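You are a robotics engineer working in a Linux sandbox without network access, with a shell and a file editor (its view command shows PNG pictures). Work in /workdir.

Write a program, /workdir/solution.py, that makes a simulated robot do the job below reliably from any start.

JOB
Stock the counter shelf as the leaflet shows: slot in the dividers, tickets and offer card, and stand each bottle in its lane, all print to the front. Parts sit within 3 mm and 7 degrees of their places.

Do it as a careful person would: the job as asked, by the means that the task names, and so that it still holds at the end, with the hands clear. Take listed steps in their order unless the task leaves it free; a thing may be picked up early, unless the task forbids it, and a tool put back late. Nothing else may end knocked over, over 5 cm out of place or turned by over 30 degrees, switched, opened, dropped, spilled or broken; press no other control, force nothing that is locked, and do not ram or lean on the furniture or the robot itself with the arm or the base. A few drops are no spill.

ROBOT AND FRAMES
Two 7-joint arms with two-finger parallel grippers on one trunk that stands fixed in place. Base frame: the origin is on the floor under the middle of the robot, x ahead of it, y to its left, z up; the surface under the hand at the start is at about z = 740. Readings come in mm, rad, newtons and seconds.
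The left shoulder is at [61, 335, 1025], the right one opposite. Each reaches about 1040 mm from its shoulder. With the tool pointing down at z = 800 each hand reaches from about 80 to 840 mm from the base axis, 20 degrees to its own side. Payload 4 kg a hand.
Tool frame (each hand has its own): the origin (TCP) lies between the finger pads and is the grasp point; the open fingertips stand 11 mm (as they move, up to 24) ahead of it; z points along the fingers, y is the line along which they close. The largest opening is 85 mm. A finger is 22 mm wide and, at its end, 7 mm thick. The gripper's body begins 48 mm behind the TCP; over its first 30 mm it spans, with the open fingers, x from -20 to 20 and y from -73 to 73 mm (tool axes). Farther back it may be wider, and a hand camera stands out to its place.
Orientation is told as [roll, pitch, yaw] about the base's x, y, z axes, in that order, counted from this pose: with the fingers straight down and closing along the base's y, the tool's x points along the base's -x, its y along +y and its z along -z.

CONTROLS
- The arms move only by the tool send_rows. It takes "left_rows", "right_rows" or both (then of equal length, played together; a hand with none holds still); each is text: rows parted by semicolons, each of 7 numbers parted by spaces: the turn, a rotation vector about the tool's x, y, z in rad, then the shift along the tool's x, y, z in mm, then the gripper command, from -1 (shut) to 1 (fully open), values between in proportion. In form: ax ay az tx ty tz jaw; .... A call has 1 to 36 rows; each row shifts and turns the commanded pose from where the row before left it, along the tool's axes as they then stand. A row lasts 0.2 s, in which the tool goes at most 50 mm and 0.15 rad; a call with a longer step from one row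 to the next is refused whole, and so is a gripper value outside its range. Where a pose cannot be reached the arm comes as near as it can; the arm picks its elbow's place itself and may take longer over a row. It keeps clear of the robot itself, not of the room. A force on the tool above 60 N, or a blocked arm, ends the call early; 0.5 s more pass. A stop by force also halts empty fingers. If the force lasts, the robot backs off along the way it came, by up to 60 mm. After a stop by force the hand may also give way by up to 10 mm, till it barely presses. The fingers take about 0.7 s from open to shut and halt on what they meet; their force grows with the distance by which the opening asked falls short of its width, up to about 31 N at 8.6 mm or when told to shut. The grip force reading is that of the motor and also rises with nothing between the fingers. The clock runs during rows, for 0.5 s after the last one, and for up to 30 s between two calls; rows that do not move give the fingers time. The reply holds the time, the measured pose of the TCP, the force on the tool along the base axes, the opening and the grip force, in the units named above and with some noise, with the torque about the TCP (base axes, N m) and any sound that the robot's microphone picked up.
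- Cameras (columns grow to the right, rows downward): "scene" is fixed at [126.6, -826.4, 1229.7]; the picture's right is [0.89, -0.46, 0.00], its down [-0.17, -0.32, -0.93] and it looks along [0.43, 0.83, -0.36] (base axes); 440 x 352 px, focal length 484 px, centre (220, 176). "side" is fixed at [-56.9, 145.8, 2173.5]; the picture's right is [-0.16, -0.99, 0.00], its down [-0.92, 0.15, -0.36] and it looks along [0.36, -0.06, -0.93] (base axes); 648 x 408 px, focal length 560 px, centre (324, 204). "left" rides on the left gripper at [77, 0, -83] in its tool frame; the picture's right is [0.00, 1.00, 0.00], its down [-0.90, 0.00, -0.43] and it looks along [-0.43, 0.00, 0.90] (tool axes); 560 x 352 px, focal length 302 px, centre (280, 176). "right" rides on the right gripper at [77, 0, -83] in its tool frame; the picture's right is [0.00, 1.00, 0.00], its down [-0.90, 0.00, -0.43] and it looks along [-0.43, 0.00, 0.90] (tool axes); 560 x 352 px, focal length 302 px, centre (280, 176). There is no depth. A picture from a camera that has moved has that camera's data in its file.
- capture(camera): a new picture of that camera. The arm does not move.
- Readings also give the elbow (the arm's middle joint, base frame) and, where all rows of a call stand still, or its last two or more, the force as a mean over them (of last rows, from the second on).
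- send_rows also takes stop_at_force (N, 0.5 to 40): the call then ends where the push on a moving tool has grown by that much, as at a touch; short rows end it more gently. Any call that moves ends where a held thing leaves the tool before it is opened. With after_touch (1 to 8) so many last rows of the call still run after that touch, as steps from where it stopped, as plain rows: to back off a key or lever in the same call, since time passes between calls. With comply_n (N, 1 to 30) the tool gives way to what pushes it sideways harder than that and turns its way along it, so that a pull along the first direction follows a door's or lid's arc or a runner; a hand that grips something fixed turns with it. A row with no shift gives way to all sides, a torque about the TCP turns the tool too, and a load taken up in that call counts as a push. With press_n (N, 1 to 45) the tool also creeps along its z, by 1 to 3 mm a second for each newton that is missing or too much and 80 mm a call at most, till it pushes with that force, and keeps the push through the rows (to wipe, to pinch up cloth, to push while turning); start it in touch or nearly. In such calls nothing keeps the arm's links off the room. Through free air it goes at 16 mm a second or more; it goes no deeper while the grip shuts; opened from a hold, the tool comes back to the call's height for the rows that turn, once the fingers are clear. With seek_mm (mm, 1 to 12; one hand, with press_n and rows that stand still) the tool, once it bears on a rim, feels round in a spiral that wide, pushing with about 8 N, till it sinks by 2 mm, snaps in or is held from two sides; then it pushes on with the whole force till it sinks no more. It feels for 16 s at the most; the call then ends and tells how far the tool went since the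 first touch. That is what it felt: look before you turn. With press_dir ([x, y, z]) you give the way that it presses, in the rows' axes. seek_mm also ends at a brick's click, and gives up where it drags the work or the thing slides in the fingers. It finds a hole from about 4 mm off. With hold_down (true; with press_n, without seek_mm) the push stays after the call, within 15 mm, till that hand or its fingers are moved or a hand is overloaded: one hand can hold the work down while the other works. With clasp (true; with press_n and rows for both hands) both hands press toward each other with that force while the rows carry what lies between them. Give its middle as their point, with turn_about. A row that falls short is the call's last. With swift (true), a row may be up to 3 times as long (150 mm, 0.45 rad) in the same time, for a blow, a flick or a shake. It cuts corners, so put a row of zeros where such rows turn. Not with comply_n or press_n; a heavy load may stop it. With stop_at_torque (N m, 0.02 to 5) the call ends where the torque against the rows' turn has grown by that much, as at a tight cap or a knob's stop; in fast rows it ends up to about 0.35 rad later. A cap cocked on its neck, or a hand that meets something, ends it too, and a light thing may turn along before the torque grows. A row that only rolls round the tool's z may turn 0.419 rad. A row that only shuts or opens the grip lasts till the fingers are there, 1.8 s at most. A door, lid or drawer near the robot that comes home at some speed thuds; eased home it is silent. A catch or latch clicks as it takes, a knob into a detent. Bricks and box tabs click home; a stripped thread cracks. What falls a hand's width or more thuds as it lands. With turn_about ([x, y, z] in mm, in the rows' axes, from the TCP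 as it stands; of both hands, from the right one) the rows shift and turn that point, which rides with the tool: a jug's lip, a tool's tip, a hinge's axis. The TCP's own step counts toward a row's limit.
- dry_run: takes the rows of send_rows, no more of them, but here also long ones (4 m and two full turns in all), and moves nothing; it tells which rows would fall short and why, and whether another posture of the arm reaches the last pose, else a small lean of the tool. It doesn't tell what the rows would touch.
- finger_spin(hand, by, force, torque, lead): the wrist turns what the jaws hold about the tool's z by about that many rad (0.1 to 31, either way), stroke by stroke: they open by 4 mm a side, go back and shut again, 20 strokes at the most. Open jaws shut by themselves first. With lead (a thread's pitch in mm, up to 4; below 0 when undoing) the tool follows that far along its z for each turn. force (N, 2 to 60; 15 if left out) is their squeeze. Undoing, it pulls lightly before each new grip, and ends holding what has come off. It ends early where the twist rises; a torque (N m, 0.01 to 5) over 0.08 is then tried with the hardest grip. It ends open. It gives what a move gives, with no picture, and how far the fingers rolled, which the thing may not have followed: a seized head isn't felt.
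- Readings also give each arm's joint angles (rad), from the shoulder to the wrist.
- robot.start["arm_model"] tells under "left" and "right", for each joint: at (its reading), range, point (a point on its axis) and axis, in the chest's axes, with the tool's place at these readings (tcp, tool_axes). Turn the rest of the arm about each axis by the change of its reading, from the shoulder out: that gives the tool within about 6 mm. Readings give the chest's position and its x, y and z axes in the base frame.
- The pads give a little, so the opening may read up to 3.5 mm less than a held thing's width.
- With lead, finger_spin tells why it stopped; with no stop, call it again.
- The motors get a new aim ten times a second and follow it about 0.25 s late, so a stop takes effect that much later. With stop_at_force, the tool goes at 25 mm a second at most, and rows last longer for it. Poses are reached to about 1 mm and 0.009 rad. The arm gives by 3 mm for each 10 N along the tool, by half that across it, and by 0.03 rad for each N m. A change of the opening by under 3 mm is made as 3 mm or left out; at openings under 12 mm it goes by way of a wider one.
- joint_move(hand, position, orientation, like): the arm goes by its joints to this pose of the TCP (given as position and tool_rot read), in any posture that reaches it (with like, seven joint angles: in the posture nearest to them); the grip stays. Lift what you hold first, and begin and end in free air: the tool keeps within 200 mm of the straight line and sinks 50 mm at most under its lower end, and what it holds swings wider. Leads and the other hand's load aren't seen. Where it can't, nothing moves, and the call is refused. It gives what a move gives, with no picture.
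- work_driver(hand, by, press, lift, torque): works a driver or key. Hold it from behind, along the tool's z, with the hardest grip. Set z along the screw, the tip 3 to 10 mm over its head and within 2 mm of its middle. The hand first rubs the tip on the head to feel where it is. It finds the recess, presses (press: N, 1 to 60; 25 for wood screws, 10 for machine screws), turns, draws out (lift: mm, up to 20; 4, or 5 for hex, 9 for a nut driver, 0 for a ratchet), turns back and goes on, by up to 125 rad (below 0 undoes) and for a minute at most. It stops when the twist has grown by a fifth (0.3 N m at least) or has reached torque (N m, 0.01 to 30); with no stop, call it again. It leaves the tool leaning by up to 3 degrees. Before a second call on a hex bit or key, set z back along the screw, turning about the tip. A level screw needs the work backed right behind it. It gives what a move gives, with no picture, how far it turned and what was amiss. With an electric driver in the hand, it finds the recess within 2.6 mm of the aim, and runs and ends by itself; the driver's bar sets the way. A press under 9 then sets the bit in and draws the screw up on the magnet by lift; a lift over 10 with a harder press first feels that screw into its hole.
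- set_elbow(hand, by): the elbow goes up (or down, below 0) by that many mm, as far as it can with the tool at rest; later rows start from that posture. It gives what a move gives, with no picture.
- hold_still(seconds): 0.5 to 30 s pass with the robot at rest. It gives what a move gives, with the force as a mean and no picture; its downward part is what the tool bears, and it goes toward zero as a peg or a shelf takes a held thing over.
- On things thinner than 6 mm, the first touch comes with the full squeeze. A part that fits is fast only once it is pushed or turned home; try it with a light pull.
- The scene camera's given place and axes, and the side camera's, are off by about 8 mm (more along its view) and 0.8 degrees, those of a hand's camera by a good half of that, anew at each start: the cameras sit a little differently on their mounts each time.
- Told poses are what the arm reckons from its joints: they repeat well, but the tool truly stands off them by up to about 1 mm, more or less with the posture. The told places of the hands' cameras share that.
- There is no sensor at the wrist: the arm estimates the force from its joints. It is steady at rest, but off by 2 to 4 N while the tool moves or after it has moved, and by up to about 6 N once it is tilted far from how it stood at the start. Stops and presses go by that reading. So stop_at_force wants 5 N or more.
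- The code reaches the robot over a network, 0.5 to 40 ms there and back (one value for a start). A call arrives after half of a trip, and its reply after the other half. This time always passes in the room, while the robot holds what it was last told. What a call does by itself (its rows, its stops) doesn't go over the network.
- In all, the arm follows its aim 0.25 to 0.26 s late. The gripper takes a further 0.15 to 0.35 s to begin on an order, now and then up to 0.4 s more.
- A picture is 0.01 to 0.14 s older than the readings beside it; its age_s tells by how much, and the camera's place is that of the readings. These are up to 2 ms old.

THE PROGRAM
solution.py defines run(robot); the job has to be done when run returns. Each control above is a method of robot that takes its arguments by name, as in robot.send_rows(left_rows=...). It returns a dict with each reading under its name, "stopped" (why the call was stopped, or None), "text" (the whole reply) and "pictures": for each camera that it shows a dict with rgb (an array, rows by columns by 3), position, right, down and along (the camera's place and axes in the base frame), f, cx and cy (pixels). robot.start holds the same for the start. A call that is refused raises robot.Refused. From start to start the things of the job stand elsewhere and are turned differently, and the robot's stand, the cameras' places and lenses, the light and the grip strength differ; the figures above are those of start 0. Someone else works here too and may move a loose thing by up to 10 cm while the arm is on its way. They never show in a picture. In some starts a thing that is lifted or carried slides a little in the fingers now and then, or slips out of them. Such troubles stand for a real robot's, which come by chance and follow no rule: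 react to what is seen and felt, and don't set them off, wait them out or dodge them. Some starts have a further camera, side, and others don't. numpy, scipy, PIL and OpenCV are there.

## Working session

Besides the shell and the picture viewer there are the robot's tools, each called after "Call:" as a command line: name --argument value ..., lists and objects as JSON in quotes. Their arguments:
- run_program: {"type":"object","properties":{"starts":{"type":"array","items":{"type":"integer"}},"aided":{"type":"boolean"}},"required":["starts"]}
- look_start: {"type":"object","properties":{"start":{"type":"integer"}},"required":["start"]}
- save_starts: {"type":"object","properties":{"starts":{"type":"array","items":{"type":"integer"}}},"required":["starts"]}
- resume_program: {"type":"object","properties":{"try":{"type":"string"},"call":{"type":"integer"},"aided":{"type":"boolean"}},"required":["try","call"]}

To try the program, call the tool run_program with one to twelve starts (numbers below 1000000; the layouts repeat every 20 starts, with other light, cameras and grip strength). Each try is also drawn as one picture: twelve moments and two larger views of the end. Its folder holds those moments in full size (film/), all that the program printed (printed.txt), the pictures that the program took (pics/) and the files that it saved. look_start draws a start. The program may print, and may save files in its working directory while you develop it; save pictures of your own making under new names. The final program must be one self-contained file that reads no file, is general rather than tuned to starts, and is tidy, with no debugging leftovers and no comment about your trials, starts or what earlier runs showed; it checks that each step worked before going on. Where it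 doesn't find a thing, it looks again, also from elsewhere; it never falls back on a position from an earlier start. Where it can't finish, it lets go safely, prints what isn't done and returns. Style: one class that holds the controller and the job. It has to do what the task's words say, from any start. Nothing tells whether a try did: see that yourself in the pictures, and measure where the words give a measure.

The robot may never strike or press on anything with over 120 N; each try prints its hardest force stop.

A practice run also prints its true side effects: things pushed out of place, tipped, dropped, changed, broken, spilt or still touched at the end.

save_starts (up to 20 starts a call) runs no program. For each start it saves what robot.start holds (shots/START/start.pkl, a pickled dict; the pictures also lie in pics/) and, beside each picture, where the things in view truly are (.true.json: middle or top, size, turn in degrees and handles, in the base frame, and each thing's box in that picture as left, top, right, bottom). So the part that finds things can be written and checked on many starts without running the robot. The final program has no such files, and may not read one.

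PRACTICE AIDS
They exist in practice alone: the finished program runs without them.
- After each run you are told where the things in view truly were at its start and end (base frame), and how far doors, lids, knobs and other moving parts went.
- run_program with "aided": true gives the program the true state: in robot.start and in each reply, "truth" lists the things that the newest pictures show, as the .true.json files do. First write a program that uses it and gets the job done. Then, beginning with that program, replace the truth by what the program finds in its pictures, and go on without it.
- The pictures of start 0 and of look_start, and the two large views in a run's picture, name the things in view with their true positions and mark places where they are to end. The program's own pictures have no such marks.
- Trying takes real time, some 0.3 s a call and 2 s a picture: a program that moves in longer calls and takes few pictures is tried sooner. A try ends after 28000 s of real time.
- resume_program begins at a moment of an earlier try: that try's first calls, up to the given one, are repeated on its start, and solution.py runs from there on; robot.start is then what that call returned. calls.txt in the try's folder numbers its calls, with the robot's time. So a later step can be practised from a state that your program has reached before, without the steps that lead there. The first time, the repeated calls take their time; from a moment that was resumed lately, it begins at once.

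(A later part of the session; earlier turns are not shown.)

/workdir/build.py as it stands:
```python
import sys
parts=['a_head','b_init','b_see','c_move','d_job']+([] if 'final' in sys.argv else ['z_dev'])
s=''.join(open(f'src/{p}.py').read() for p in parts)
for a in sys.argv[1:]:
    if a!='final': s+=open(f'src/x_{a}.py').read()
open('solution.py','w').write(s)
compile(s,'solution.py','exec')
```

```bash
cd /workdir && cat src/b_see.py src/c_move.py
```

```text
    # ---------------------------------------------------------------- models and pictures

    def add(self, name, kind, solids, colour=None):
        """A thing that is not yet found. Its pose counts from its base: a thing, a hand or None."""
        thing = Record(name=name, kind=kind, colour=colour, solids=solids, pose=None, base=None, placed=False, proof=0.)
        self.things.append(thing)
        return thing

    def where(self, thing):
        return thing.pose if thing.base is None else self.where(thing.base) @ thing.pose

    def attach(self, thing, base):
        pose = self.where(thing)
        thing.base, thing.pose = base, pose if base is None else inv(self.where(base)) @ pose

    def found(self):
        return [thing for thing in self.things if thing.pose is not None and (thing.base is None or thing.base.pose is not None)]

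    def carried(self, thing):
        return [other for other in self.things if other.base is thing]

    def look(self, hand):
        return self.make_view(hand, self.robot.capture(camera=hand.name)["pictures"][hand.name])

    def make_view(self, hand, picture):
        pose = np.eye(4)
        pose[:3, :3] = Rotation.from_matrix(np.array([picture[k] for k in ("right", "down", "along")]).T).as_matrix()
        pose[:3, 3] = picture["position"]
        view = Record(pose=pose, mount=hand.mount, f=picture["f"], centre=np.array([picture["cx"], picture["cy"]]) - .5,
                      rgb=np.asarray(picture["rgb"], np.float32) * hand.gain)
        view.hidden = self.cover(view, hand_solids(hand.opening), hand.pose, 9)
        return view

    @staticmethod
    def pixels(view, points):
        """Where points in the camera's frame lie in its picture."""
        return points[..., :2] / np.maximum(points[..., 2:], 1) * view.f + view.centre

    def seen_from(self, view, pose):
        return inv(view.pose @ view.mount.pose) @ pose

    def cover(self, view, solids, pose, margin=1):
        """The mask of the pixels that these solids cover."""
        mask = np.zeros(view.rgb.shape[:2], np.uint8)
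        for part in solids:
            points = apply(self.seen_from(view, pose), part.points)
            if points[:, 2].mean() > 20:
                cv2.fillConvexPoly(mask, cv2.convexHull(self.pixels(view, points).round().astype(np.int32)), 1)
        return cv2.dilate(mask, np.ones((margin, margin), np.uint8)) > 0

    def trace(self, view, pixels):
        """Inverse depth (0 for none) and colour of the models at bundles of pixels, shaped (n, k, 2)."""
        flat = ((pixels - view.centre) / view.f).astype(np.float32)
        rays, low, high = np.dstack([flat, np.ones_like(flat[..., 0])]), flat.min(1), flat.max(1)
        nearness, colour = np.zeros(rays.shape[:2]), np.zeros(rays.shape)
        for thing in self.found():
            pose, up = self.seen_from(view, self.where(thing)), self.where(thing)[2, :3]
            for part in thing.solids:
                corners = apply(pose, part.points)
                corners = corners[:, :2] / np.maximum(corners[:, 2:], 1)
                near = np.flatnonzero(((high > corners.min(0)) & (low < corners.max(0))).all(1))
                planes = part.planes @ inv(pose) if len(near) else np.zeros((0, 4))
                front = planes[:, 3] > 0
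                if not front.any():
                    continue
                slopes = (-planes[:, :3] / planes[:, 3:]).astype(np.float32)
                entries = rays[near] @ slopes[front].T
                entry = entries.min(2)
                i, k = np.nonzero(entry > np.maximum(nearness[near], (rays[near] @ slopes[~front].T).max(2)))
                light = .6 + .4 * np.maximum(part.planes[front, :3] @ up, 0)
                nearness[near[i], k] = entry[i, k]
                colour[near[i], k] = light[entries[i, k].argmin(1), None] * part.colour
        return nearness, colour

    def colours_at(self, view, thing, points):
        """The picture's colours at those of the thing's surface points that can be seen."""
        points = apply(self.seen_from(view, self.where(thing)), np.array(points, float))
        pixels = self.pixels(view, points)
        keep = (abs(pixels - view.centre) < view.centre - 1).all(1)
        keep &= self.trace(view, pixels[:, None])[0][:, 0] * (points[:, 2] - 1.5) < 1
        cells = tuple(pixels[keep].round().astype(int).T[::-1])
        return view.rgb[cells][~view.hidden[cells]]

    # ---------------------------------------------------------------- finding things by colour

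    def search(self, thing, views, guesses, spread):
        """Distinct poses near the guesses where the colours of the thing and its parts fit best, and their scores."""
        spots = np.float32(surface_spots(thing.solids + [solid(apply(other.pose, part.points), part.colour)
                                                         for other in self.carried(thing) for part in other.solids], 300, self.rng))
        colours, group = np.unique(spots[:, 6:], axis=0, return_inverse=True)
        maps = []
        for view in views:
            hidden = view.hidden.copy()
            for other in self.found():
                if other is not thing and other.base is not thing and other.kind in (thing.kind, "bottle"):
                    hidden |= self.cover(view, other.solids, self.where(other))
            rgb = cv2.GaussianBlur(view.rgb, (0, 0), .8)
            layers = [np.where(hidden, -1, likeness(rgb, colour)) for colour in colours]
            maps.append(np.pad(np.float32(layers), ((0, 0), (1, 1), (1, 1)), constant_values=-1))

        def score(poses, count):
            members, total, seen = np.float32(group.ravel()[:count, None] == np.arange(len(colours))), 0, 0
            for view, layers in zip(views, maps):
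                relative = np.float32(self.seen_from(view, poses))
                points = apply(relative, spots[:count, :3])
                facing = (spots[:count, 3:6] @ relative[:, :3, :3].transpose(0, 2, 1) * points).sum(2) < -.25 * points[..., 2]
                column, row = np.clip(self.pixels(view, points) + 1.5, 0, np.array(layers.shape[:0:-1]) - 1).astype(int).T
                values = layers[group.ravel()[:count], row.T, column.T]
                counts = facing & (values >= 0)
                total, seen = total + values * counts @ members, seen + counts @ members
            return (seen * np.log((.03 + total / (seen + 1e-6)) / .22)).sum(1) / count

        def distinct(poses, scores, count):
            probes, left, kept = apply(poses, spots[:12, :3]), scores.copy(), []
            while len(kept) < count and left.max() > -np.inf:
                kept.append(left.argmax())
                left[norm(probes - probes[kept[-1]], axis=2).max(1) < 2 * spread[:3].max()] = -np.inf
            return poses[kept], scores[kept]

        scores = np.concatenate([score(guesses[k:k + 10000], 24) for k in range(0, len(guesses), 10000)])
        poses = guesses[np.argsort(-scores)[:2000]]
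        poses, scores = distinct(poses, score(poses, 120), 24)
        for size in (1, 1, .7, .5, .4, .3, .2):
            steps = self.rng.normal(size=(len(poses), 24, 6)) * spread * size
            steps[:, 0] = 0
            trials = poses[:, None] @ frame(steps[..., :3], steps[..., 3:])
            scores = score(trials.reshape(-1, 4, 4), 300).reshape(len(poses), -1)
            poses, scores = distinct(trials[np.arange(len(poses)), scores.argmax(1)], scores.max(1), max(6, len(poses) * 3 // 4))
        return poses, scores

    # ---------------------------------------------------------------- measuring things by their edges

    def outline(self, view, thing, margin):
        """Points on the thing's visible edges in the camera's frame, and the edges' normals in the picture."""
        pose = self.seen_from(view, self.where(thing))
        ends = []
        for part in thing.solids:
            one, two = (part.planes @ inv(pose)[:, 3] > 0)[part.faces.T]
            ends.append(part.points[part.edges[(one != two) | (one & two & part.sharp)]])
        ends = apply(pose, np.concatenate(ends))
        lengths = norm(np.diff(ends[..., :2] / np.maximum(ends[..., 2:], 80), axis=1)[:, 0], axis=1) * view.f
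        marks = np.arange(1, lengths.sum(), max(3, lengths.sum() / 2500))
        k = np.searchsorted(lengths.cumsum(), marks)
        along = ends[k, 1] - ends[k, 0]
        points = ends[k, 1] - along * ((lengths.cumsum()[k] - marks) / lengths[k])[:, None]
        pixels = self.pixels(view, points)
        normals = unit(self.pixels(view, points + .01 * along) - pixels)[:, ::-1] * (1, -1)
        keep = (points[:, 2] > 30) & (abs(pixels - view.centre) < view.centre - margin).all(1)
        keep[keep] = ~view.hidden[tuple(pixels[keep].round().astype(int).T[::-1])]
        keep[keep] = self.trace(view, pixels[keep, None])[0][:, 0] * (points[keep, 2] - .6) < 1
        return points[keep], normals[keep]

    def match(self, view, thing, scale):
        """Slides the colour profile that is expected across each edge over the picture, up to 3 * scale pixels.

        Returns the edge points, their normals, the shifts that fit best and their weights.
        """
        points, normals = self.outline(view, thing, 4 * scale + 2)
        if len(points) == 0:
            return points, normals, np.zeros(0), np.zeros(0)
        across = self.pixels(view, points)[:, None] + normals[:, None] * (np.arange(28) - 13.5)[:, None] * scale / 2
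        rgb = cv2.GaussianBlur(view.rgb, (0, 0), .6 * scale) if scale > 1 else view.rgb
        beside = normals[:, None, ::-1] * (scale, -scale)
        seen = np.mean([cv2.remap(rgb, np.float32(across + k * beside), None, cv2.INTER_CUBIC, borderMode=cv2.BORDER_REPLICATE)
                        for k in (-1, 0, 1)], axis=0)
        nearness, expected = self.trace(view, across[:, 6:-6])
        behind = np.repeat(np.stack([seen[:, 2:6].mean(1), seen[:, -6:-2].mean(1)], 1), 8, axis=1)
        expected = np.where(nearness[..., None] > 0, expected, behind)
        telling = (abs(expected[:, 7] - expected[:, 8]).max(1) > 18) & (nearness[:, 7:9].max(1) > 0)
        wanted = gaussian_filter1d(np.diff(expected[telling], axis=1), 1.6, axis=1)
        slopes = gaussian_filter1d(np.diff(seen[telling], axis=1), .75, axis=1)
        windows = np.lib.stride_tricks.sliding_window_view(slopes, 15, axis=1)
        focus = np.exp(-.5 * (np.arange(-7, 8) / 4.4) ** 2)
        power = np.einsum("nkc,k->n", wanted ** 2, focus)[:, None]
        contrast = np.einsum("nsck,k->ns", windows ** 2, focus)
        fits = np.einsum("nsck,nkc,k->ns", windows, wanted, focus) / np.sqrt(power * (contrast + .05 * power + 6))
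        rows, best = np.arange(len(fits)), fits[:, 1:-1].argmax(1) + 1
        before, peak, after = (fits[rows, best + k] for k in (-1, 0, 1))
        shifts = (best - 6 + .5 * (before - after) / np.minimum(before - 2 * peak + after, -1e-3)) * scale / 2
        weights = np.clip((peak - .55) / .35, 0, 1) * (peak >= np.maximum(before, after))
        return points[telling], normals[telling], shifts, weights

    def fit(self, views, things, free, scales=(3, 2, 1, 1)):
        """Adjusts the free poses (of things, views or camera mounts, each with its uncertainty) to the edges.

        Returns, for each view, how many edge points are met and how many were looked for.
        """
        stiffness = np.concatenate([spread for _, spread in free]) ** -2.
        moved = np.zeros(len(stiffness))
        for scale in scales:
            found = []
            for (number, view), thing in product(enumerate(views), things):
                points, normals, shifts, weights = self.match(view, thing, scale)
                pulls = np.c_[normals, -(normals * points[:, :2]).sum(1) / points[:, 2]] * view.f / points[:, 2:]
                slopes = np.zeros((len(points), len(free), 6))
                for k, (block, _) in enumerate(free):
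                    if block is view or block is view.mount:
                        slopes[:, k] = -np.c_[pulls, np.cross(points, pulls)]
                    elif block is thing or block is thing.base:
                        back = inv(self.seen_from(view, self.where(block)))
                        turned = pulls @ back[:3, :3].T
                        slopes[:, k] = np.c_[turned, np.cross(apply(back, points), turned)]
                found.append((slopes.reshape(len(points), len(moved)), shifts, weights, np.full(len(points), number)))
            slopes, shifts, weights, numbers = map(np.concatenate, zip(*found))
            step = np.zeros(len(moved))
            for width in (3, 2, 1.5, 1, .7, .5, .5):
                trust = weights / (1 + ((slopes @ step - shifts) / (width * scale)) ** 2) / scale ** 2
                step = np.linalg.solve(slopes.T * trust @ slopes + np.diag(stiffness),
                                       slopes.T @ (trust * shifts) - stiffness * moved)
            moved += step
            for (block, _), change in zip(free, step.reshape(-1, 6)):
                block.pose = block.pose @ frame(change[:3], change[3:])
        met = (weights > 0) & (abs(slopes @ step - shifts) < 1)
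        return np.bincount(numbers, met, len(views)), np.bincount(numbers, minlength=len(views))

    # ---------------------------------------------------------------- moving

    def read(self, reply):
        for hand in self.hands:
            turn = Rotation.from_euler("xyz", reply[hand.name + "_tool_rot"]).as_rotvec()
            hand.pose = frame(reply[hand.name + "_position"], turn) @ DOWN
            hand.opening = float(np.clip(reply[hand.name + "_grip_width"], 0, 85))

    @staticmethod
    def rows(hand, poses):
        steps = inv(np.concatenate([[hand.pose], poses[:-1]])) @ poses
        return [" ".join(f"{value:.5f}" for value in (*turn_of(step), *step[:3, 3], hand.jaw)) for step in steps]

    def play(self, hand, poses, **guard):
        """Moves the tool through the poses, one a row. Returns why it was stopped, if it was."""
        rows = self.rows(hand, np.array(poses))
        for k in range(0, len(rows), 36):
            reply = self.robot.send_rows(**{hand.name + "_rows": ";".join(rows[k:k + 36])}, **guard)
            self.read(reply)
            if reply["stopped"]:
                return reply["stopped"]
        return None

    def move(self, hand, poses):
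        stopped = self.play(hand, [*poses, poses[-1]])
        if stopped:
            raise RuntimeError(f"the {hand.name} hand was stopped: {stopped}")
        distance, angle = apart(hand.pose, poses[-1])
        if distance > 6 or angle > .06:
            raise RuntimeError(f"the {hand.name} hand fell short by {distance:.0f} mm")

    def shift(self, hand, goal, step=20):
        self.move(hand, between(hand.pose, goal, step))

    def line_up(self, hand, goal):
        """A short straight move, corrected by the measured pose."""
        for _ in range(3):
            distance, angle = apart(hand.pose, goal)
            if distance < .4 and angle < .004:
                return
            self.shift(hand, goal)

    def set_jaws(self, hand, opening):
        if hand.jaw != opening / 42.5 - 1:
            hand.jaw = opening / 42.5 - 1
            self.play(hand, [hand.pose])

    def reachable(self, hand, poses):
        """Asks the robot whether the arm can follow the poses."""
        chosen = np.unique(np.linspace(0, len(poses) - 1, 30).round().astype(int))
        try:
            reply = self.robot.dry_run(**{hand.name + "_rows": ";".join(self.rows(hand, poses[chosen]))})
        except self.robot.Refused:
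            return False
        return "would fall short" not in reply["text"]

    # ---------------------------------------------------------------- planning

    @staticmethod
    def strain(hand, poses):
        """How near the arm, elbow up, is to a limit at each pose (1 is at it), and the angle of its last joint."""
        tool = poses[:, :3, 2]
        wrist = poses[:, :3, 3] - WRIST * tool - hand.shoulder
        reach, line = norm(wrist, axis=1), unit(wrist)
        hinge = unit(np.cross(UP, line))
        out = unit(np.cross(line, hinge) + .25 * hand.side * hinge)
        along = (reach ** 2 + UPPER_ARM ** 2 - FOREARM ** 2) / (2 * reach)
        fore = unit(wrist - along[:, None] * line - np.sqrt(np.maximum(UPPER_ARM ** 2 - along ** 2, 0))[:, None] * out)
        x, y, z = np.einsum("ni,nik->kn", fore, poses[:, :3, :3])
        bend, twist = np.arccos(np.clip(z, -1, 1)), np.arctan2(y, x)
        roll = np.arccos(np.clip((unit(np.cross(fore, tool)) * np.cross(out, line)).sum(1), -1, 1))
        return np.max([(reach - 560) / 172, (340 - reach) / 80, (abs(twist) - 1.6) / 1.4, (bend - 1.5) / .52, (.7 - bend) / .5,
                       (roll - 1.6) / 1.1, (180 - wrist[:, 0]) / 120, 0 * reach], axis=0), twist

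    def relief(self, margin, floor, without=None):
        """A height map, in cells of 2 mm, of what stands on the table, grown by the margin."""
        heights = np.full((1000, 600), self.table + floor, np.float32)
        solids = [apply(self.where(thing), part.points) for thing in self.standing() if thing is not without for part in thing.solids]
        for points in sorted(solids, key=lambda points: points[:, 2].max()):
            cells = (points[:, :2] / 2 + (0, 500)).round().astype(np.int32)
            cv2.fillConvexPoly(heights, cv2.convexHull(cells), max(points[:, 2].max(), self.table + floor))
        return cv2.dilate(heights, cv2.getStructuringElement(cv2.MORPH_ELLIPSE, (margin | 1, margin | 1))) + margin / 2

    def standing(self):
        return [thing for thing in self.found() if all(thing is not hand.load for hand in self.hands)]

    @staticmethod
    def clear(heights, poses, points):
        points = apply(poses, points)
        column, row = np.moveaxis(np.clip(points[..., :2] / 2 + (.5, 500.5), 0, (599, 999)).astype(int), -1, 0)
        return (points[..., 2] > heights[row, column]).all()

    def body(self, opening, load=None, held=None):
        """Points on the hand, and on the load that it holds at the pose held, in the tool's frame."""
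        key = round(opening)
        if key not in self.skins:
            solids = hand_solids(key)
            self.skins[key] = np.concatenate([skin(solids[:2], 22), skin(solids[2:], 9)])
        return self.skins[key] if load is None else np.concatenate([self.skins[key], apply(held, vertices(load))])

    def bulk(self, hand):
        return self.body(hand.opening, hand.load, hand.load and hand.load.pose)

    def aloft(self, poses, points):
        """The poses, raised till these points pass over everything, wherever on the table it may stand."""
        tops = [self.where(thing)[2, 3] + PINCH for thing in self.standing() if thing.kind == "card"]
        lack = max([self.table + POST_TOP] + tops) + 12 - apply(poses, points)[..., 2].min(-1)
        return frame(np.maximum(lack, 0)[..., None] * UP) @ poses

    def routes(self, hand, start, goal, points):
        """Yields ways up, across and down that suit the arm, short ones first; on some the tool turns at a stop between."""
        first, last = self.aloft(np.array([start, goal]), points)
        stops = self.rng.uniform((260, -520), (600, 520), (40, 2))
        stops = sorted(stops, key=lambda stop: norm(stop - first[:2, 3]) + norm(stop - last[:2, 3]))
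        ways = [[first, *(frame((*(stop - pose[:2, 3]), 0)) @ pose for pose in (first, last)), last] for stop in stops]
        limit = max(1, self.strain(hand, np.array([start, first]))[0].max() + .05)
        for way, long_way in product([[first, last]] + ways, (False, True)):
            across = np.concatenate([between(*leg, 40, long_way) for leg in zip(way, way[1:])])
            poses = np.concatenate([between(start, first, 30), self.aloft(across, points), between(last, goal, 30)])
            strain, twist = self.strain(hand, poses)
            if strain.max() < limit and abs(np.diff(twist)).max() < 1:
                yield poses

    def travel(self, hand, goal):
        """Takes the hand, with what it holds, to the goal. The other hand makes room first."""
        if self.active not in (None, hand.name):
            self.park(*(other for other in self.hands if other is not hand))
        self.active = hand.name
        distance, angle = apart(hand.pose, goal)
        if distance < 10 and angle < .2:
            return self.shift(hand, goal)
        for poses in islice(self.routes(hand, hand.pose, goal, self.bulk(hand)), 6):
            if self.reachable(hand, poses):
                return self.move(hand, poses)
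        raise RuntimeError(f"the {hand.name} hand finds no way")

    def park(self, hand):
        self.active = None
        self.travel(hand, frame((330, 520 * hand.side, self.table + 320), 100 * DEG * hand.side * UP) @ DOWN)
        self.active = None

    def view_from(self, hand, point, distance, heading=None, lean=0.):
        """Takes a picture of the point from this far, with the tool turned about the vertical much as asked."""
        leans = [(0, 0, 0)] + [(size * np.cos(a), size * np.sin(a), 0) for size in (.3, .6) for a in np.arange(8) * np.pi / 4]
        turns = frame(turn=np.outer(np.arange(24) * 15 * DEG, UP)) @ DOWN
        poses = (frame(turn=leans)[:, None] @ turns).reshape(-1, 4, 4)
        poses[:, :3, 3] = point - poses[:, :3, :3] @ (CAMERA + distance * SIGHT)
        poses = self.aloft(poses, self.bulk(hand))
        wanted = hand.pose[:3, 1] if heading is None else np.array([-np.sin(heading), np.cos(heading), 0])
        strain = self.strain(hand, poses)[0]
        costs = (2 * strain ** 3 + (.3 if heading is None else 1.5) * (1 - poses[:, :3, 1] @ wanted) + 9 * (strain > .85)
                 + 1.5 * abs(np.arccos(np.clip(-poses[:, 2, 2], -1, 1)) - lean) + 3 * np.maximum(poses[:, 2, :3] @ SIGHT + .8, 0))
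        self.travel(hand, poses[costs.argmin()])
        return self.look(hand)

    def choices(self, part, source, goal):
        """Yields hands and grips, the easiest first, that can take the part at source and hold it at goal."""
        kind, (poses, costs) = KINDS[part.kind], grips(part.kind)
        ends = np.array([source, goal])
        stations = np.concatenate([ends, self.aloft(ends, vertices(part))])[:, None] @ poses
        level, steep = abs(stations[:2, :, 2, 1]) < .13, stations[:2, :, 2, 2] < -.8
        fits = (level & (steep | (stations[:2, :, 2, 3] > self.table + 80))).all(0)
        costs = costs + .3 * blind(stations[:2]).sum(0)
        options = []
        for hand in self.hands:
            strain = self.strain(hand, stations.reshape(-1, 4, 4))[0].reshape(4, -1).max(0)
            change = .1 * (self.active not in (None, hand.name))
            options += [(costs[k] + strain[k] ** 3 + change, hand, poses[k]) for k in np.flatnonzero(fits & (strain < .92))]
        points = self.body(kind.gap)
        low, high = self.relief(2, 0, part), self.relief(8, 40, part)
        for _, hand, grip in sorted(options, key=lambda option: option[0]):
            if self.clear(low, ends @ grip, points) and self.clear(high, ends @ grip, points[points[:, 2] < -40]):
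                yield hand, grip

    def plan(self, part, goal):
        """A hand and a grip with which the part can be carried to the goal, or None."""
        source = self.where(part)
        for hand, grip in islice(self.choices(part, source, goal), 8):
            if any(True for _ in self.routes(hand, source @ grip, goal @ grip, self.body(KINDS[part.kind].gap, part, inv(grip)))):
                return hand, grip
        return None
```

```bash
cd /workdir && cat src/d_job.py
```

```text
    # ---------------------------------------------------------------- knowing where things are

    def measure(self, thing, views, spread, scales=(3, 2, 1, 1), also=()):
        """Fits the thing, with what it carries, to the views.

        Returns how many more edge points are met than are needed, or 0 for a poor fit, which leaves its pose as it was.
        """
        before = thing.pose
        met, tried = (counts.sum() for counts in self.fit(views, [thing] + self.carried(thing), [(thing, spread), *also], scales))
        surplus = max(met - .4 * tried - (4 if thing.kind in PLATES else 25), 0)
        if not surplus:
            thing.pose = before
        return surplus

    def detect(self, thing, views, searches, also=()):
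        """Looks for the thing and keeps the best fit. Each search is a stack of guessed poses and their spread."""
        blocks = [thing] + [block for block, _ in also]
        best, before = 0, [block.pose for block in blocks]
        candidates = [(score, pose, spread) for guesses, spread in searches
                      for pose, score in zip(*self.search(thing, views, guesses, spread)) if score > 0]
        outcome = before
        for _, guess, spread in sorted(candidates, key=lambda candidate: -candidate[0])[:5]:
            for block, pose in zip(blocks, before):
                block.pose = pose
            thing.pose = guess if thing.base is None else inv(self.where(thing.base)) @ guess
            surplus = self.measure(thing, views, spread + (1, 1, 1, 0, 0, 0), (4, 3, 2, 1, 1), also)
            if surplus > best:
                best, outcome = surplus, [block.pose for block in blocks]
        for block, pose in zip(blocks, outcome):
            block.pose = pose
        return best > 0

    def scatter(self, posture, centre, size, turn=np.pi, count=50000):
        """A search for a thing that rests on the table in this posture."""
        places = np.c_[centre + self.rng.uniform(-1, 1, (count, 2)) * size, np.full(count, self.table)]
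        return frame(places, np.outer(self.rng.uniform(-turn, turn, count), UP)) @ posture, resting(posture, 8, .12, 1.2)

    def find_bottles(self, views, centre, size):
        """Looks for the missing bottles, standing or lying, and once more when their neighbours are known."""
        postures = frame((CAP + 4) * UP), frame(20.5 * UP, (0, np.pi / 2, 0))
        for _ in range(2):
            absent, progress = set(), False
            for bottle in self.things:
                if bottle.kind != "bottle" or bottle.pose is not None or bottle.colour in absent:
                    continue
                if self.detect(bottle, views, [self.scatter(posture, centre, size) for posture in postures]):
                    bottle.proof, progress = 0, True
                    self.read_label(bottle, views)
                else:
                    absent.add(bottle.colour)
            if not progress:
                return

    def read_label(self, bottle, views):
        """Adds up the proof that the label with the dark bands is where the model has it; else turns the model round."""
        for view, side in product(views, (-1, 1)):
            eye = inv(self.seen_from(view, self.where(bottle)))[:3, 3] + (0, 0, CAP - 80)
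            facing = side * eye[0] / norm(eye) - .27
            if facing > 0:
                band, middle = (self.colours_at(view, bottle, [(side * (depth - y * y / 150), y, z - CAP)
                                                               for y in range(-12, 13, 3) for z in heights]).sum(1)
                                for depth, heights in ((16.8, (84, 88, 92)), (16.3, (52, 58, 64, 70))))
                if min(len(band), len(middle)) > 16:
                    ratio = np.percentile(band, 30) / np.percentile(middle, 65)
                    bottle.proof += side * np.clip(ratio - .72, -.2, .2) * facing * 300 / norm(eye)
        if bottle.proof < 0:
            bottle.pose, bottle.proof = bottle.pose @ frame(turn=np.pi * UP), -bottle.proof
            return False
        return True

    def views_of(self, hand, point):
        """Two pictures of the place, from sides that vary from call to call."""
        heading = self.rng.uniform(10, 70)
        return [self.view_from(hand, (*point, self.table), 400, (heading + more) * DEG * hand.side) for more in (0, 100)]

    def recount(self, hand, point):
        """Finds the loose bottles about this place anew."""
        views = self.views_of(hand, point)
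        for bottle in self.found():
            if (bottle.kind == "bottle" and bottle.base is None and norm(bottle.pose[:2, 3] - point) < 330
                    and not self.measure(bottle, views, resting(bottle.pose, 3, .1, .7))):
                bottle.pose = None
        self.find_bottles(views, point, 300)

    def level(self, stand):
        stand.pose = frame((*stand.pose[:2, 3], self.table), yaw_of(stand.pose) * UP)

    def follow(self, stand, hand, view):
        """Measures the shelf or the rack. Returns whether it was in the view; if not, it is found from elsewhere."""
        self.level(stand)
        last, posture = stand.pose[:2, 3], frame(turn=turn_of(stand.pose))
        if self.measure(stand, [view], resting(posture, 3, .02, .7, .003)) and norm(stand.pose[:2, 3] - last) < 4:
            return True
        for attempt in range(3):
            if self.detect(stand, self.views_of(hand, last), [self.scatter(posture, last, 120 + 60 * attempt, .6)]):
                return False
        raise RuntimeError(f"the {stand.name} is nowhere to be seen")

    def locate(self, part, view, spread):
        """Measures a part that may have come some way out of the pose where it is thought to be."""
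        steps = self.rng.normal(size=(20000, 6)) * spread * 3
        return (self.measure(part, [view], spread)
                or self.detect(part, [view], [(self.where(part) @ frame(steps[:, :3], steps[:, 3:]), spread)]))

    def follow_part(self, part, hand, view):
        """Measures a resting part. Returns whether it was in the view, much as expected."""
        if part.base is not None and not self.follow(part.base, hand, view):
            return False
        if part.kind != "bottle":
            face_on = abs(unit(self.seen_from(view, self.where(part))[:3, 3]) @ self.seen_from(view, self.where(part))[:3, 0]) > .25
            if not self.locate(part, view, np.array([.5, 1.5, 2.5, .08, .02, .005] if face_on else [.5, .3, .5, .005, .01, .005])):
                raise RuntimeError(f"the {part.name} is not in its slot")
            return True
        if self.measure(part, [view], resting(self.where(part), 3, .1, .7, .003)):
            return self.read_label(part, [view])
        self.attach(part, None)
        self.recount(hand, part.pose[:2, 3])
        return False

    def follow_load(self, hand, view):
        """Measures how the part sits in the fingers. A flat part is seen edge on, so only a clear slip counts."""
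        part, before = hand.load, hand.load.pose
        if not self.locate(part, view, np.array([1.5, 1.5, 3, .03, .03, .1] if part.kind == "bottle" else [.4, .3, 2.5, .04, .003, .003])):
            raise RuntimeError(f"the {part.name} is not seen in the hand")
        if part.kind != "bottle" and np.less(apart(before, part.pose), (2, 2 * DEG)).all():
            part.pose = before

    def face(self, hand, part, turn=0.):
        """A picture of a standing part from before or behind it, whichever suits the arm, or else turned by more."""
        pose = self.where(part)
        heading = ((yaw_of(pose) * hand.side + np.pi / 4) % np.pi - np.pi / 4 + turn) * hand.side
        short = (60 if part.kind == "bottle" else 20) * np.array([np.cos(heading), np.sin(heading), 0])
        return self.view_from(hand, pose[:3, 3] - short - KINDS[part.kind].drop / 2 * UP, 220, heading)

    def survey(self):
        """Finds the shelf and the rack, calibrates the hand cameras on them, and finds the parts."""
        views = []
        for hand in self.hands:
            hand.gain, hand.mount.pose, own = np.float32(1), np.eye(4), []
            for x, y, distance, heading, lean in ((480, 320, 440, 45, 0), (500, 300, 420, 150, 0), (470, 60, 400, 170, 0),
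                                                  (470, 20, 400, 95, .3), (470, 0, 400, 15, 0)):
                own.append(self.view_from(hand, (x, y * hand.side, self.table), distance, heading * DEG * hand.side, lean))
            self.balance(hand, own)
            views += own
        free = [(hand.mount, np.array([4, 4, 6, .009, .009, .009])) for hand in self.hands]
        for stand in (self.shelf, self.rack):
            if not self.detect(stand, views[2:5] + views[7::2], [self.scatter(np.eye(4), (520, 0), 300, count=80000)], free):
                raise RuntimeError(f"the {stand.name} is not to be seen")
            self.level(stand)
        free += [(stand, resting(stand.pose, 8, .1, .6, .001)) for stand in (self.shelf, self.rack)]
        free += [(view, np.array([.7, .7, .7, .001, .001, .001])) for view in views]
        met, tried = self.fit(views, self.found(), free, (4, 3, 2, 1, 1))
        if (met < .4 * tried - 30).any():
            raise RuntimeError("the pictures of the shelf and the rack do not agree")
        self.table = self.shelf.pose[2, 3]
        self.read_rack(views)
        for hand, own in zip(self.hands, (views[:2], views[5:7])):
            self.find_bottles(own, (520, 340 * hand.side), (300, 280))
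        for bottle in self.found():
            if bottle.kind == "bottle":
                self.read_label(bottle, views[2:5] + views[7:])

    def balance(self, hand, views):
        """Sets the camera's colour gains so that the table top, the commonest light colour on it, looks as in TOP."""
        points = np.array(list(product(range(350, 720, 8), range(-500, 500, 8), [self.table])))
        colours = []
        for view in views:
            pixels = self.pixels(view, apply(self.seen_from(view, np.eye(4)), points))
            colours.append(view.rgb[tuple(pixels[(abs(pixels - view.centre) < view.centre - 1).all(1)].astype(int).T[::-1])])
        colours = np.concatenate(colours)
        top = np.median(colours[colours.sum(1) > np.median(colours.sum(1))], axis=0)
        for _ in range(4):
            top = np.median(colours[likeness(colours, top / .8) > .6], axis=0)
        hand.gain = np.float32(TOP / top)
        for view in views:
            view.rgb *= hand.gain

    def read_rack(self, views):
        """Tells the tickets apart by the colour of their borders."""
        tickets = [thing for thing in self.things if thing.kind == "ticket"]
        rim = [(x, y, z) for y in range(-24, 25, 3) for x, z in ((0, PINCH), (-1.2, PINCH - 1.5), (1.2, PINCH - 3), (1.2, PINCH - 8))]
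        colours = [np.concatenate([self.colours_at(view, ticket, rim) for view in views]) for ticket in tickets]
        scores = [[likeness(seen, np.array(PRODUCTS[name][0]) * .85).mean() for name in LANES] for seen in colours]
        for k, lane in zip(*linear_sum_assignment(np.log(np.array(scores) + .01), maximize=True)):
            ticket = tickets[k]
            ticket.colour, ticket.name = LANES[lane], f"{LANES[lane]} {ticket.name}"
            ticket.solids = plate_solids("ticket", PRODUCTS[ticket.colour][0])

    # ---------------------------------------------------------------- handling parts

    def pick(self, hand, part, grip):
        """Lines up over the part until it is seen to stay put, and grips it."""
        kind = KINDS[part.kind]
        self.set_jaws(hand, kind.gap)
        for _ in range(4):
            target = self.where(part) @ grip
            self.travel(hand, raised(target, 50))
            if not self.follow_part(part, hand, self.look(hand)):
                raise RuntimeError(f"the {part.name} is not as it was")
            if apart(target, self.where(part) @ grip)[0] < 4:
                break
        target = self.where(part) @ grip
        self.line_up(hand, raised(target, 28))
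        if self.play(hand, between(hand.pose, target, 8), stop_at_force=9):
            self.shift(hand, raised(hand.pose, 40))
            raise RuntimeError(f"the fingers met something at the {part.name}")
        self.line_up(hand, target)
        self.set_jaws(hand, 0)
        if not kind.gap - 20 < hand.opening < kind.gap - 10:
            self.let_go(hand, kind.gap)
            raise RuntimeError(f"the fingers missed the {part.name}")
        part.origin = part.base, part.pose
        hand.load, part.base, part.pose, part.placed = part, hand, inv(grip), False

    def let_go(self, hand, opening, base=None):
        if hand.load is not None:
            self.attach(hand.load, base)
            hand.load = None
        self.set_jaws(hand, opening)
        self.shift(hand, raised(hand.pose, 45))

    def put(self, hand, base, place):
        """Carries the held part over its place, measures both from high and low, lowers it till it bears, and lets go."""
        part, kind = hand.load, KINDS[hand.load.kind]
        asides = [(0, 0, 0), (0, 1.6, 0), (0, -1.6, 0), (1.2, 0, 0), (-1.2, 0, 0), (0, 3.2, 0), (0, -3.2, 0)]

        def over(height):
            return raised((place if base is None else self.where(base) @ place) @ frame(asides[0]) @ inv(part.pose), height)

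        def as_expected(view, distance):
            before = over(0)
            self.follow_load(hand, view)
            seen = base is None or blind(hand.pose) or self.follow(base, hand, view)
            return seen and np.less(apart(before, over(0)), (distance, distance / 50)).all()

        for _ in range(len(asides)):
            if blind(over(0)):
                as_expected(self.view_from(hand, over(-kind.drop)[:3, 3], 300), 8)
            self.travel(hand, self.aloft(over(kind.hover), self.bulk(hand)))
            if not as_expected(self.look(hand), 8):
                continue
            if hand.pose[2, 3] > over(kind.hover + 20)[2, 3]:
                self.shift(hand, over(hand.pose[2, 3] - over(0)[2, 3]))
                if self.play(hand, between(hand.pose, over(kind.hover), 7), stop_at_force=8) or not as_expected(self.look(hand), 4):
                    continue
            self.line_up(hand, over(kind.depth + 6))
            self.play(hand, [over(by) for by in (*range(kind.depth + 2, 4, -4), *np.arange(4, -7, -1.5))], stop_at_force=6)
            if hand.pose[2, 3] < over(kind.slack)[2, 3]:
                self.let_go(hand, kind.gap, base)
                part.pose = place
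                return
            asides.append(asides.pop(0))
        raise RuntimeError(f"the {part.name} does not go into its place")

    def stopovers(self, part, place):
        """Yields free places on the shelf, facing either way, from which the bottle can be taken on to its place."""
        heights = self.relief(2, 0, part)
        spots = [frame((x, lane * PITCH, FLOOR + CAP), turn * UP) for x, lane, turn in product((ROW, -ROW), range(-2, 3), (np.pi, 0))]
        for spot in sorted(spots, key=lambda spot: (spot[0, 0] > 0, apart(spot, place)[0])):
            if (self.clear(heights, raised(self.shelf.pose @ spot, 60), vertices(part))
                    and any(True for _ in self.choices(part, self.shelf.pose @ spot, self.shelf.pose @ place))):
                yield spot

    def moves(self, step):
        """Yields a part for the step, where to put it, and by which hand and grip. Parts near the shelf go first."""
        parts = [part for part in self.found() if (part.kind, part.colour) == (step.kind, step.colour) and not part.placed]
        parts.sort(key=lambda part: norm(self.where(part)[:2, 3] - self.shelf.pose[:2, 3]))
        for part in parts:
            for place in chain([step.place], self.stopovers(part, step.place) if part.kind == "bottle" else ()):
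                choice = self.plan(part, self.shelf.pose @ place)
                if choice:
                    yield part, place, *choice

    def inspect(self, step, hand):
        """Looks at a part on the shelf and notes whether it sits well within its tolerance."""
        part = step.part
        for _ in range(3):
            if part.base is not self.shelf or self.follow_part(part, hand, self.face(hand, part)):
                break
        if part.pose is not None and norm(self.where(part)[:3, 3] - (self.shelf.pose @ step.place)[:3, 3]) < 20:
            self.attach(part, self.shelf)
            middle = frame((PINCH - KINDS[part.kind].drop) / 2 * UP)
            part.placed = np.less(apart(part.pose @ middle, step.place @ middle), (2.2, 4.5 * DEG)).all()
        else:
            part.placed = False

    def advance(self, step, attempt):
        """Moves one part toward the step's place, or looks for what is lacking to do so."""
        move = next(self.moves(step), None)
        if move is None and step.kind != "bottle":
            raise RuntimeError(f"no grip takes a {step.kind} to its place")
        if move is None:
            hand = self.hands[attempt % 2]
            return self.recount(hand, self.shelf.pose[:2, 3] + (-40, (340 - 40 * attempt) * hand.side))
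        part, place, hand, grip = move
        if part.kind == "bottle" and part.proof < .04 and attempt < 4:
            self.follow_part(part, hand, self.face(hand, part, attempt * np.pi))
            return None
        self.pick(hand, part, grip)
        self.put(hand, self.shelf, place)
        step.part, step.hand = part, hand
        return self.inspect(step, hand)

    def stock(self, step):
        for attempt in range(8):
            if step.part is not None and step.part.placed:
                return
            step.part = None
            try:
                self.advance(step, attempt)
            except RuntimeError as setback:
                print("Setback:", setback)
                if any(hand.load for hand in self.hands):
                    raise
        raise RuntimeError(f"the {step.kind} is not in its place")

    @staticmethod
    def leaflet():
        """The steps in their order. The lying bottles lead each row, as standing ones would be in the hand's way."""
        def step(kind, colour, x, y, floor=FLOOR, turn=0.):
            return Record(kind=kind, colour=colour, place=frame((x, y, floor + KINDS[kind].drop), turn * UP), part=None, hand=None)

        return ([step("divider", None, 0, (1.5 - k) * PITCH, turn=np.pi / 2) for k in range(4)]
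                + [step("ticket", LANES[k], RAIL, (2 - k) * PITCH) for k in range(5)]
                + [step("bottle", LANES[k], x, (2 - k) * PITCH) for x in (ROW, -ROW) for k in (4, 3, 0, 1, 2)]
                + [step("card", None, POST, 0, 160)])

    def work(self):
        self.active = "right"
        self.survey()
        for step in self.leaflet():
            self.stock(step)
        for hand in self.hands:
            self.park(hand)


def run(robot):
    Stocker(robot).work()
```

```bash
cd /workdir && cat src/z_dev.py && cat truth.py && cat rp.py && cat t10.py && python build.py && wc -l solution.py
```

```text
# ======== development only
import pickle, time, traceback, os
np.set_printoptions(precision=1,suppress=True,linewidth=200)
LOG=open('log.txt','w',buffering=1); T0=time.time(); ST=Record(t=0,truth=[],n=0,calls=0,reply=None,depth=0,last=None)
def log(*a): LOG.write('%4.0f c%d '%(ST.t,ST.calls)+' '.join(str(x) for x in a)+'\n')
def desc(p): return '%s y%.1f t%.1f'%(np.round(p[:3,3],1),np.degrees(np.arctan2(-p[0,1],p[1,1])),np.degrees(np.arccos(np.clip(p[2,2],-1,1))))
MID={'shelf':87,'bottle':75-CAP,'divider':-18,'ticket':-10,'card':-29}
def terr(s,t):
    if t.kind not in MID or t.pose is None: return ''
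    p=s.where(t); c=apply(p,np.array([[0,0,MID[t.kind]]]))[0]
    T=[x for x in ST.truth if t.kind in x['name'].split()[-1]]
    if not T: return ''
    x=min(T,key=lambda x:norm(c-x['centre']))
    if norm(c-x['centre'])>40: return 'T?'
    return 'Terr %s %.0f tt%s'%(c-x['centre'],(np.degrees(np.arctan2(-p[0,1],p[1,1]))-x['yaw']-90+180)%360-180,x['tilt'])
def overlay(e,v,things,z=2):
    im=cv2.resize(np.uint8(v.rgb.clip(0,255))[:,:,::-1],None,fx=z,fy=z,interpolation=cv2.INTER_CUBIC)
    for t in things:
        P,N,s,w=e.match(v,t,1)
        for u,ok in zip((e.pixels(v,P)+.5)*z-.5,(w>0)&(abs(s)<1)): cv2.circle(im,tuple(int(round(a)) for a in u),1,(0,255,0) if ok else (255,0,255),-1)
    return im
class Wrap:
    def __init__(s,r): s.r=r; s.start=r.start; s.Refused=r.Refused
    def __getattr__(s,name):
        def f(**k):
            r=getattr(s.r,name)(**k); ST.calls+=1
            if r.get('truth'): ST.truth=r['truth']
            if 't' in r: ST.t=r['t']; ST.reply=r
            if name=='dry_run':
                if 'short' in r['text'] or ST.calls<3: log('DRY',r['text'][:260].replace('\n',' | '))
            elif r.get('stopped'): log('  stopped:',r['stopped'][:90])
            snd=[x for x in r['text'].split('\n') if 'sound' in x or 'heard' in x]
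            if snd: log('  SOUND',snd)
            return r
        return f
class Dev(Stocker):
    def look(s,hand):
        v=super().look(hand); ST.n+=1; v.n=ST.n; ST.last=v
        q=ST.reply[hand.name+'_joint angles']; st,tw=s.strain(hand,hand.pose[None])
        log(' look#%d'%v.n,hand.name,desc(hand.pose@DOWN),'w',hand.opening,'q567',np.round(q[4:],1),'model %.1f s%.2f'%(tw[0],st[0]))
        os.makedirs('v',exist_ok=True)
        pickle.dump(dict(rgb=np.uint8((v.rgb/hand.gain).round().clip(0,255)),gain=hand.gain,pose=v.pose,mount=hand.mount.pose,f=v.f,centre=v.centre,hand=hand.name,tool=hand.pose,opening=hand.opening,truth=ST.truth,table=s.table,
            things=[(t.name,t.kind,t.colour,t.pose,t.base and t.base.name) for t in s.things]),open('v/%03d.pkl'%v.n,'wb'))
        return v
    def fit(s,views,things,free,scales=(3,2,1,1)):
        b=free[0][0].pose; r=super().fit(views,things,free,scales); t=free[0][0]; d=inv(b)@t.pose
        if len(free)>4: log('  calib',r,[(h.mount.pose[:3,3],turn_of(h.mount.pose)*1e3) for h in s.hands],desc(s.shelf.pose),terr(s,s.shelf),desc(s.rack.pose))
        elif r[0].sum()>.35*r[1].sum() or len(scales)<5: log('  fit',t.name,'%d/%d'%(r[0].sum(),r[1].sum()),'d',d[:3,3],np.degrees(turn_of(d)),desc(s.where(t)) if len(views)>1 or t.base is None and norm(d[:3,3])>3 else '',terr(s,t))
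        return r
    def search(s,t,*a):
        r=super().search(t,*a); log('  search',t.name,np.round(r[1][:3]*100),desc(r[0][0])) if r[1][0]>0 else 0; return r
    def pick(s,hand,part,grip):
        log('PICK',part.name,hand.name,'%.2f'%part.proof,desc(s.where(part)),'grip',desc(grip@DOWN)); super().pick(hand,part,grip); log('  held w',hand.opening,terr(s,part))
    def let_go(s,hand,opening,base=None):
        p=hand.load
        if p: log('  release',desc(inv(s.where(base))@s.where(p) if base else s.where(p)),'F',ST.reply[hand.name+'_ft_force'],terr(s,p))
        super().let_go(hand,opening,base)
    def inspect(s,step,hand):
        super().inspect(step,hand); part=step.part; d=inv(s.shelf.pose@step.place)@s.where(part) if part.pose is not None else np.eye(4); log('INSPECT',part.name,part.placed,d[:3,3],np.degrees(turn_of(d)),terr(s,part),'real %.0f'%(time.time()-T0))
    def read_label(s,b,v):
        r=super().read_label(b,v)
        if not r: log('  label flipped',b.name,'%.2f'%b.proof,terr(s,b))
        return r
_print=print
def print(*a): log('PRINT',*a); _print(*a)
def run(robot):
    try: Dev(Wrap(robot)).work()
    except Exception: log(traceback.format_exc()); _print(traceback.format_exc()[-500:])
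    log('END real %.0f'%(time.time()-T0))
import json,glob
def truth(s):
    out={}
    for f in glob.glob(f'shots/{s}/pics/*.true.json'):
        for t in json.load(open(f))['things']:
            out[(t['name'],tuple(t['centre']))]=t
    return [out[k] for k in sorted(out)]
if __name__=='__main__':
    import pickle
    for s in range(20):
        d=pickle.load(open(f'shots/{s}/start.pkl','rb'))
        print('==',s,d['left_position'],d['right_position'],d['chest position'],list(d['pictures']), d['pictures']['left']['f'],d['pictures']['right']['f'])
        last=None
        for t in truth(s):
            if t['name']!=last: print('\n ' if last else ' ',t['name'],t['size'],end=': '); last=t['name']
            print([int(v) for v in t['centre']],int(t['yaw']),t['tilt'] or '',end='; ')
        print()
"replay harness: e,v=replay(run,n)"
import pickle,time,sys,glob
exec(compile(''.join(open(f'src/{p}.py').read() for p in ['a_head','b_init','b_see','c_move','d_job']),'src','exec'))
from mont import mont
np.set_printoptions(precision=2,suppress=True,linewidth=170)
def desc(p): return '%s y%.1f t%.1f'%(np.round(p[:3,3],1),np.degrees(np.arctan2(-p[0,1],p[1,1])),np.degrees(np.arccos(np.clip(p[2,2],-1,1))))
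def data(run,n): return pickle.load(open(glob.glob(f'runs/{run}*')[0]+'/v/%03d.pkl'%n,'rb'))
def replay(run,n):
    class R: start=pickle.load(open('shots/11/start.pkl','rb')); Refused=KeyError
    e=Stocker(R()); d=data(run,n); e.table=d['table']; e.by={t.name:t for t in e.things+e.hands}
    for name,kind,col,pose,base in d['things']:
        if name not in e.by:
            t=e.by[name]=e.by[name.split(' ',1)[1]]; t.name=name; t.colour=col; t.solids=plate_solids(kind,PRODUCTS[col][0])
    for name,kind,col,pose,base in d['things']:
        t=e.by[name]; t.pose=pose; t.base=base and e.by[base]
        if base in SIDES: t.base.load=t
    return e,view(e,run,n)
def view(e,run,n,cal=None):
    d=data(run,n); c=data(run,cal) if cal else d; h=e.by[d['hand']]; h.pose=d['tool']; h.opening=d['opening']; h.mount.pose=c['mount']; h.gain=c['gain']; e.truth=d['truth']; e.hand=h
    v=Record(pose=d['pose'],mount=h.mount,f=d['f'],centre=d['centre'],rgb=np.float32(d['rgb'])*h.gain); v.hidden=e.cover(v,hand_solids(h.opening),h.pose,9); return v
def show(e,v,things=None,z=2,scale=1):
    im=cv2.resize(np.uint8(v.rgb.clip(0,255))[:,:,::-1],None,fx=z,fy=z,interpolation=cv2.INTER_CUBIC)
    for t in (e.found() if things is None else things):
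        P,N,s,w=e.match(v,t,scale)
        for u,ok in zip((e.pixels(v,P)+.5)*z-.5,(w>0)&(abs(s)<1)): cv2.circle(im,tuple(int(round(a)) for a in u),1 if z>2 else 0,(0,255,0) if ok else (255,0,255),-1)
    return im
def pics(run,ns,cols=2,z=1): mont([cv2.putText(cv2.resize(data(run,n)['rgb'][:,:,::-1],None,fx=z,fy=z),str(n),(4,16),0,.6,(0,0,255)) for n in ns],cols,1,'tmp/m.png')
"offline plan of the whole job from saved survey states"
from rp import *
from sv import survey
import os
def state(run):
    f=f'tmp/state_{run}.pkl'
    if not os.path.exists(f):
        e=survey(run,False); pickle.dump([(t.name,t.colour,t.pose,t.proof) for t in e.things],open(f,'wb'))
    class R: start=pickle.load(open('shots/11/start.pkl','rb')); Refused=KeyError
    e=Stocker(R())
    for t,(n,c,p,pr) in zip(e.things,pickle.load(open(f,'rb'))): t.name,t.colour,t.pose,t.proof=n,c,p,pr
    return e
if __name__=='__main__':
  for run in sys.argv[1:]:
    e=state(run); o=[]; t0=time.time()
    for step in e.leaflet():
        for k in range(3):
            m=next(e.moves(step),None)
            if m is None: o.append('NONE-'+step.kind+str(step.colour)); break
            part,place,hand,grip=m; e.active=hand.name
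            ends=np.array([e.where(part),e.shelf.pose@place]); st=e.strain(hand,np.concatenate([ends,e.aloft(ends,vertices(part))])@grip)[0].max()
            o.append('%s%s%d%s/%d%s'%(part.kind[0] if part.kind!='bottle' else part.colour[0].upper(),hand.name[0],round(np.degrees(np.arccos(-grip[2,2]))),'b' if blind(ends[1]@grip) else '',st*10,'' if place is step.place else '>'))
            part.base,part.pose=e.shelf,place
            if place is step.place: part.placed=True; break
    print(run[-2:],'%.0fs'%(time.time()-t0),' '.join(o),'proof',np.round(sorted(t.proof for t in e.found() if t.kind=='bottle')[:3],2))
1092 solution.py
```

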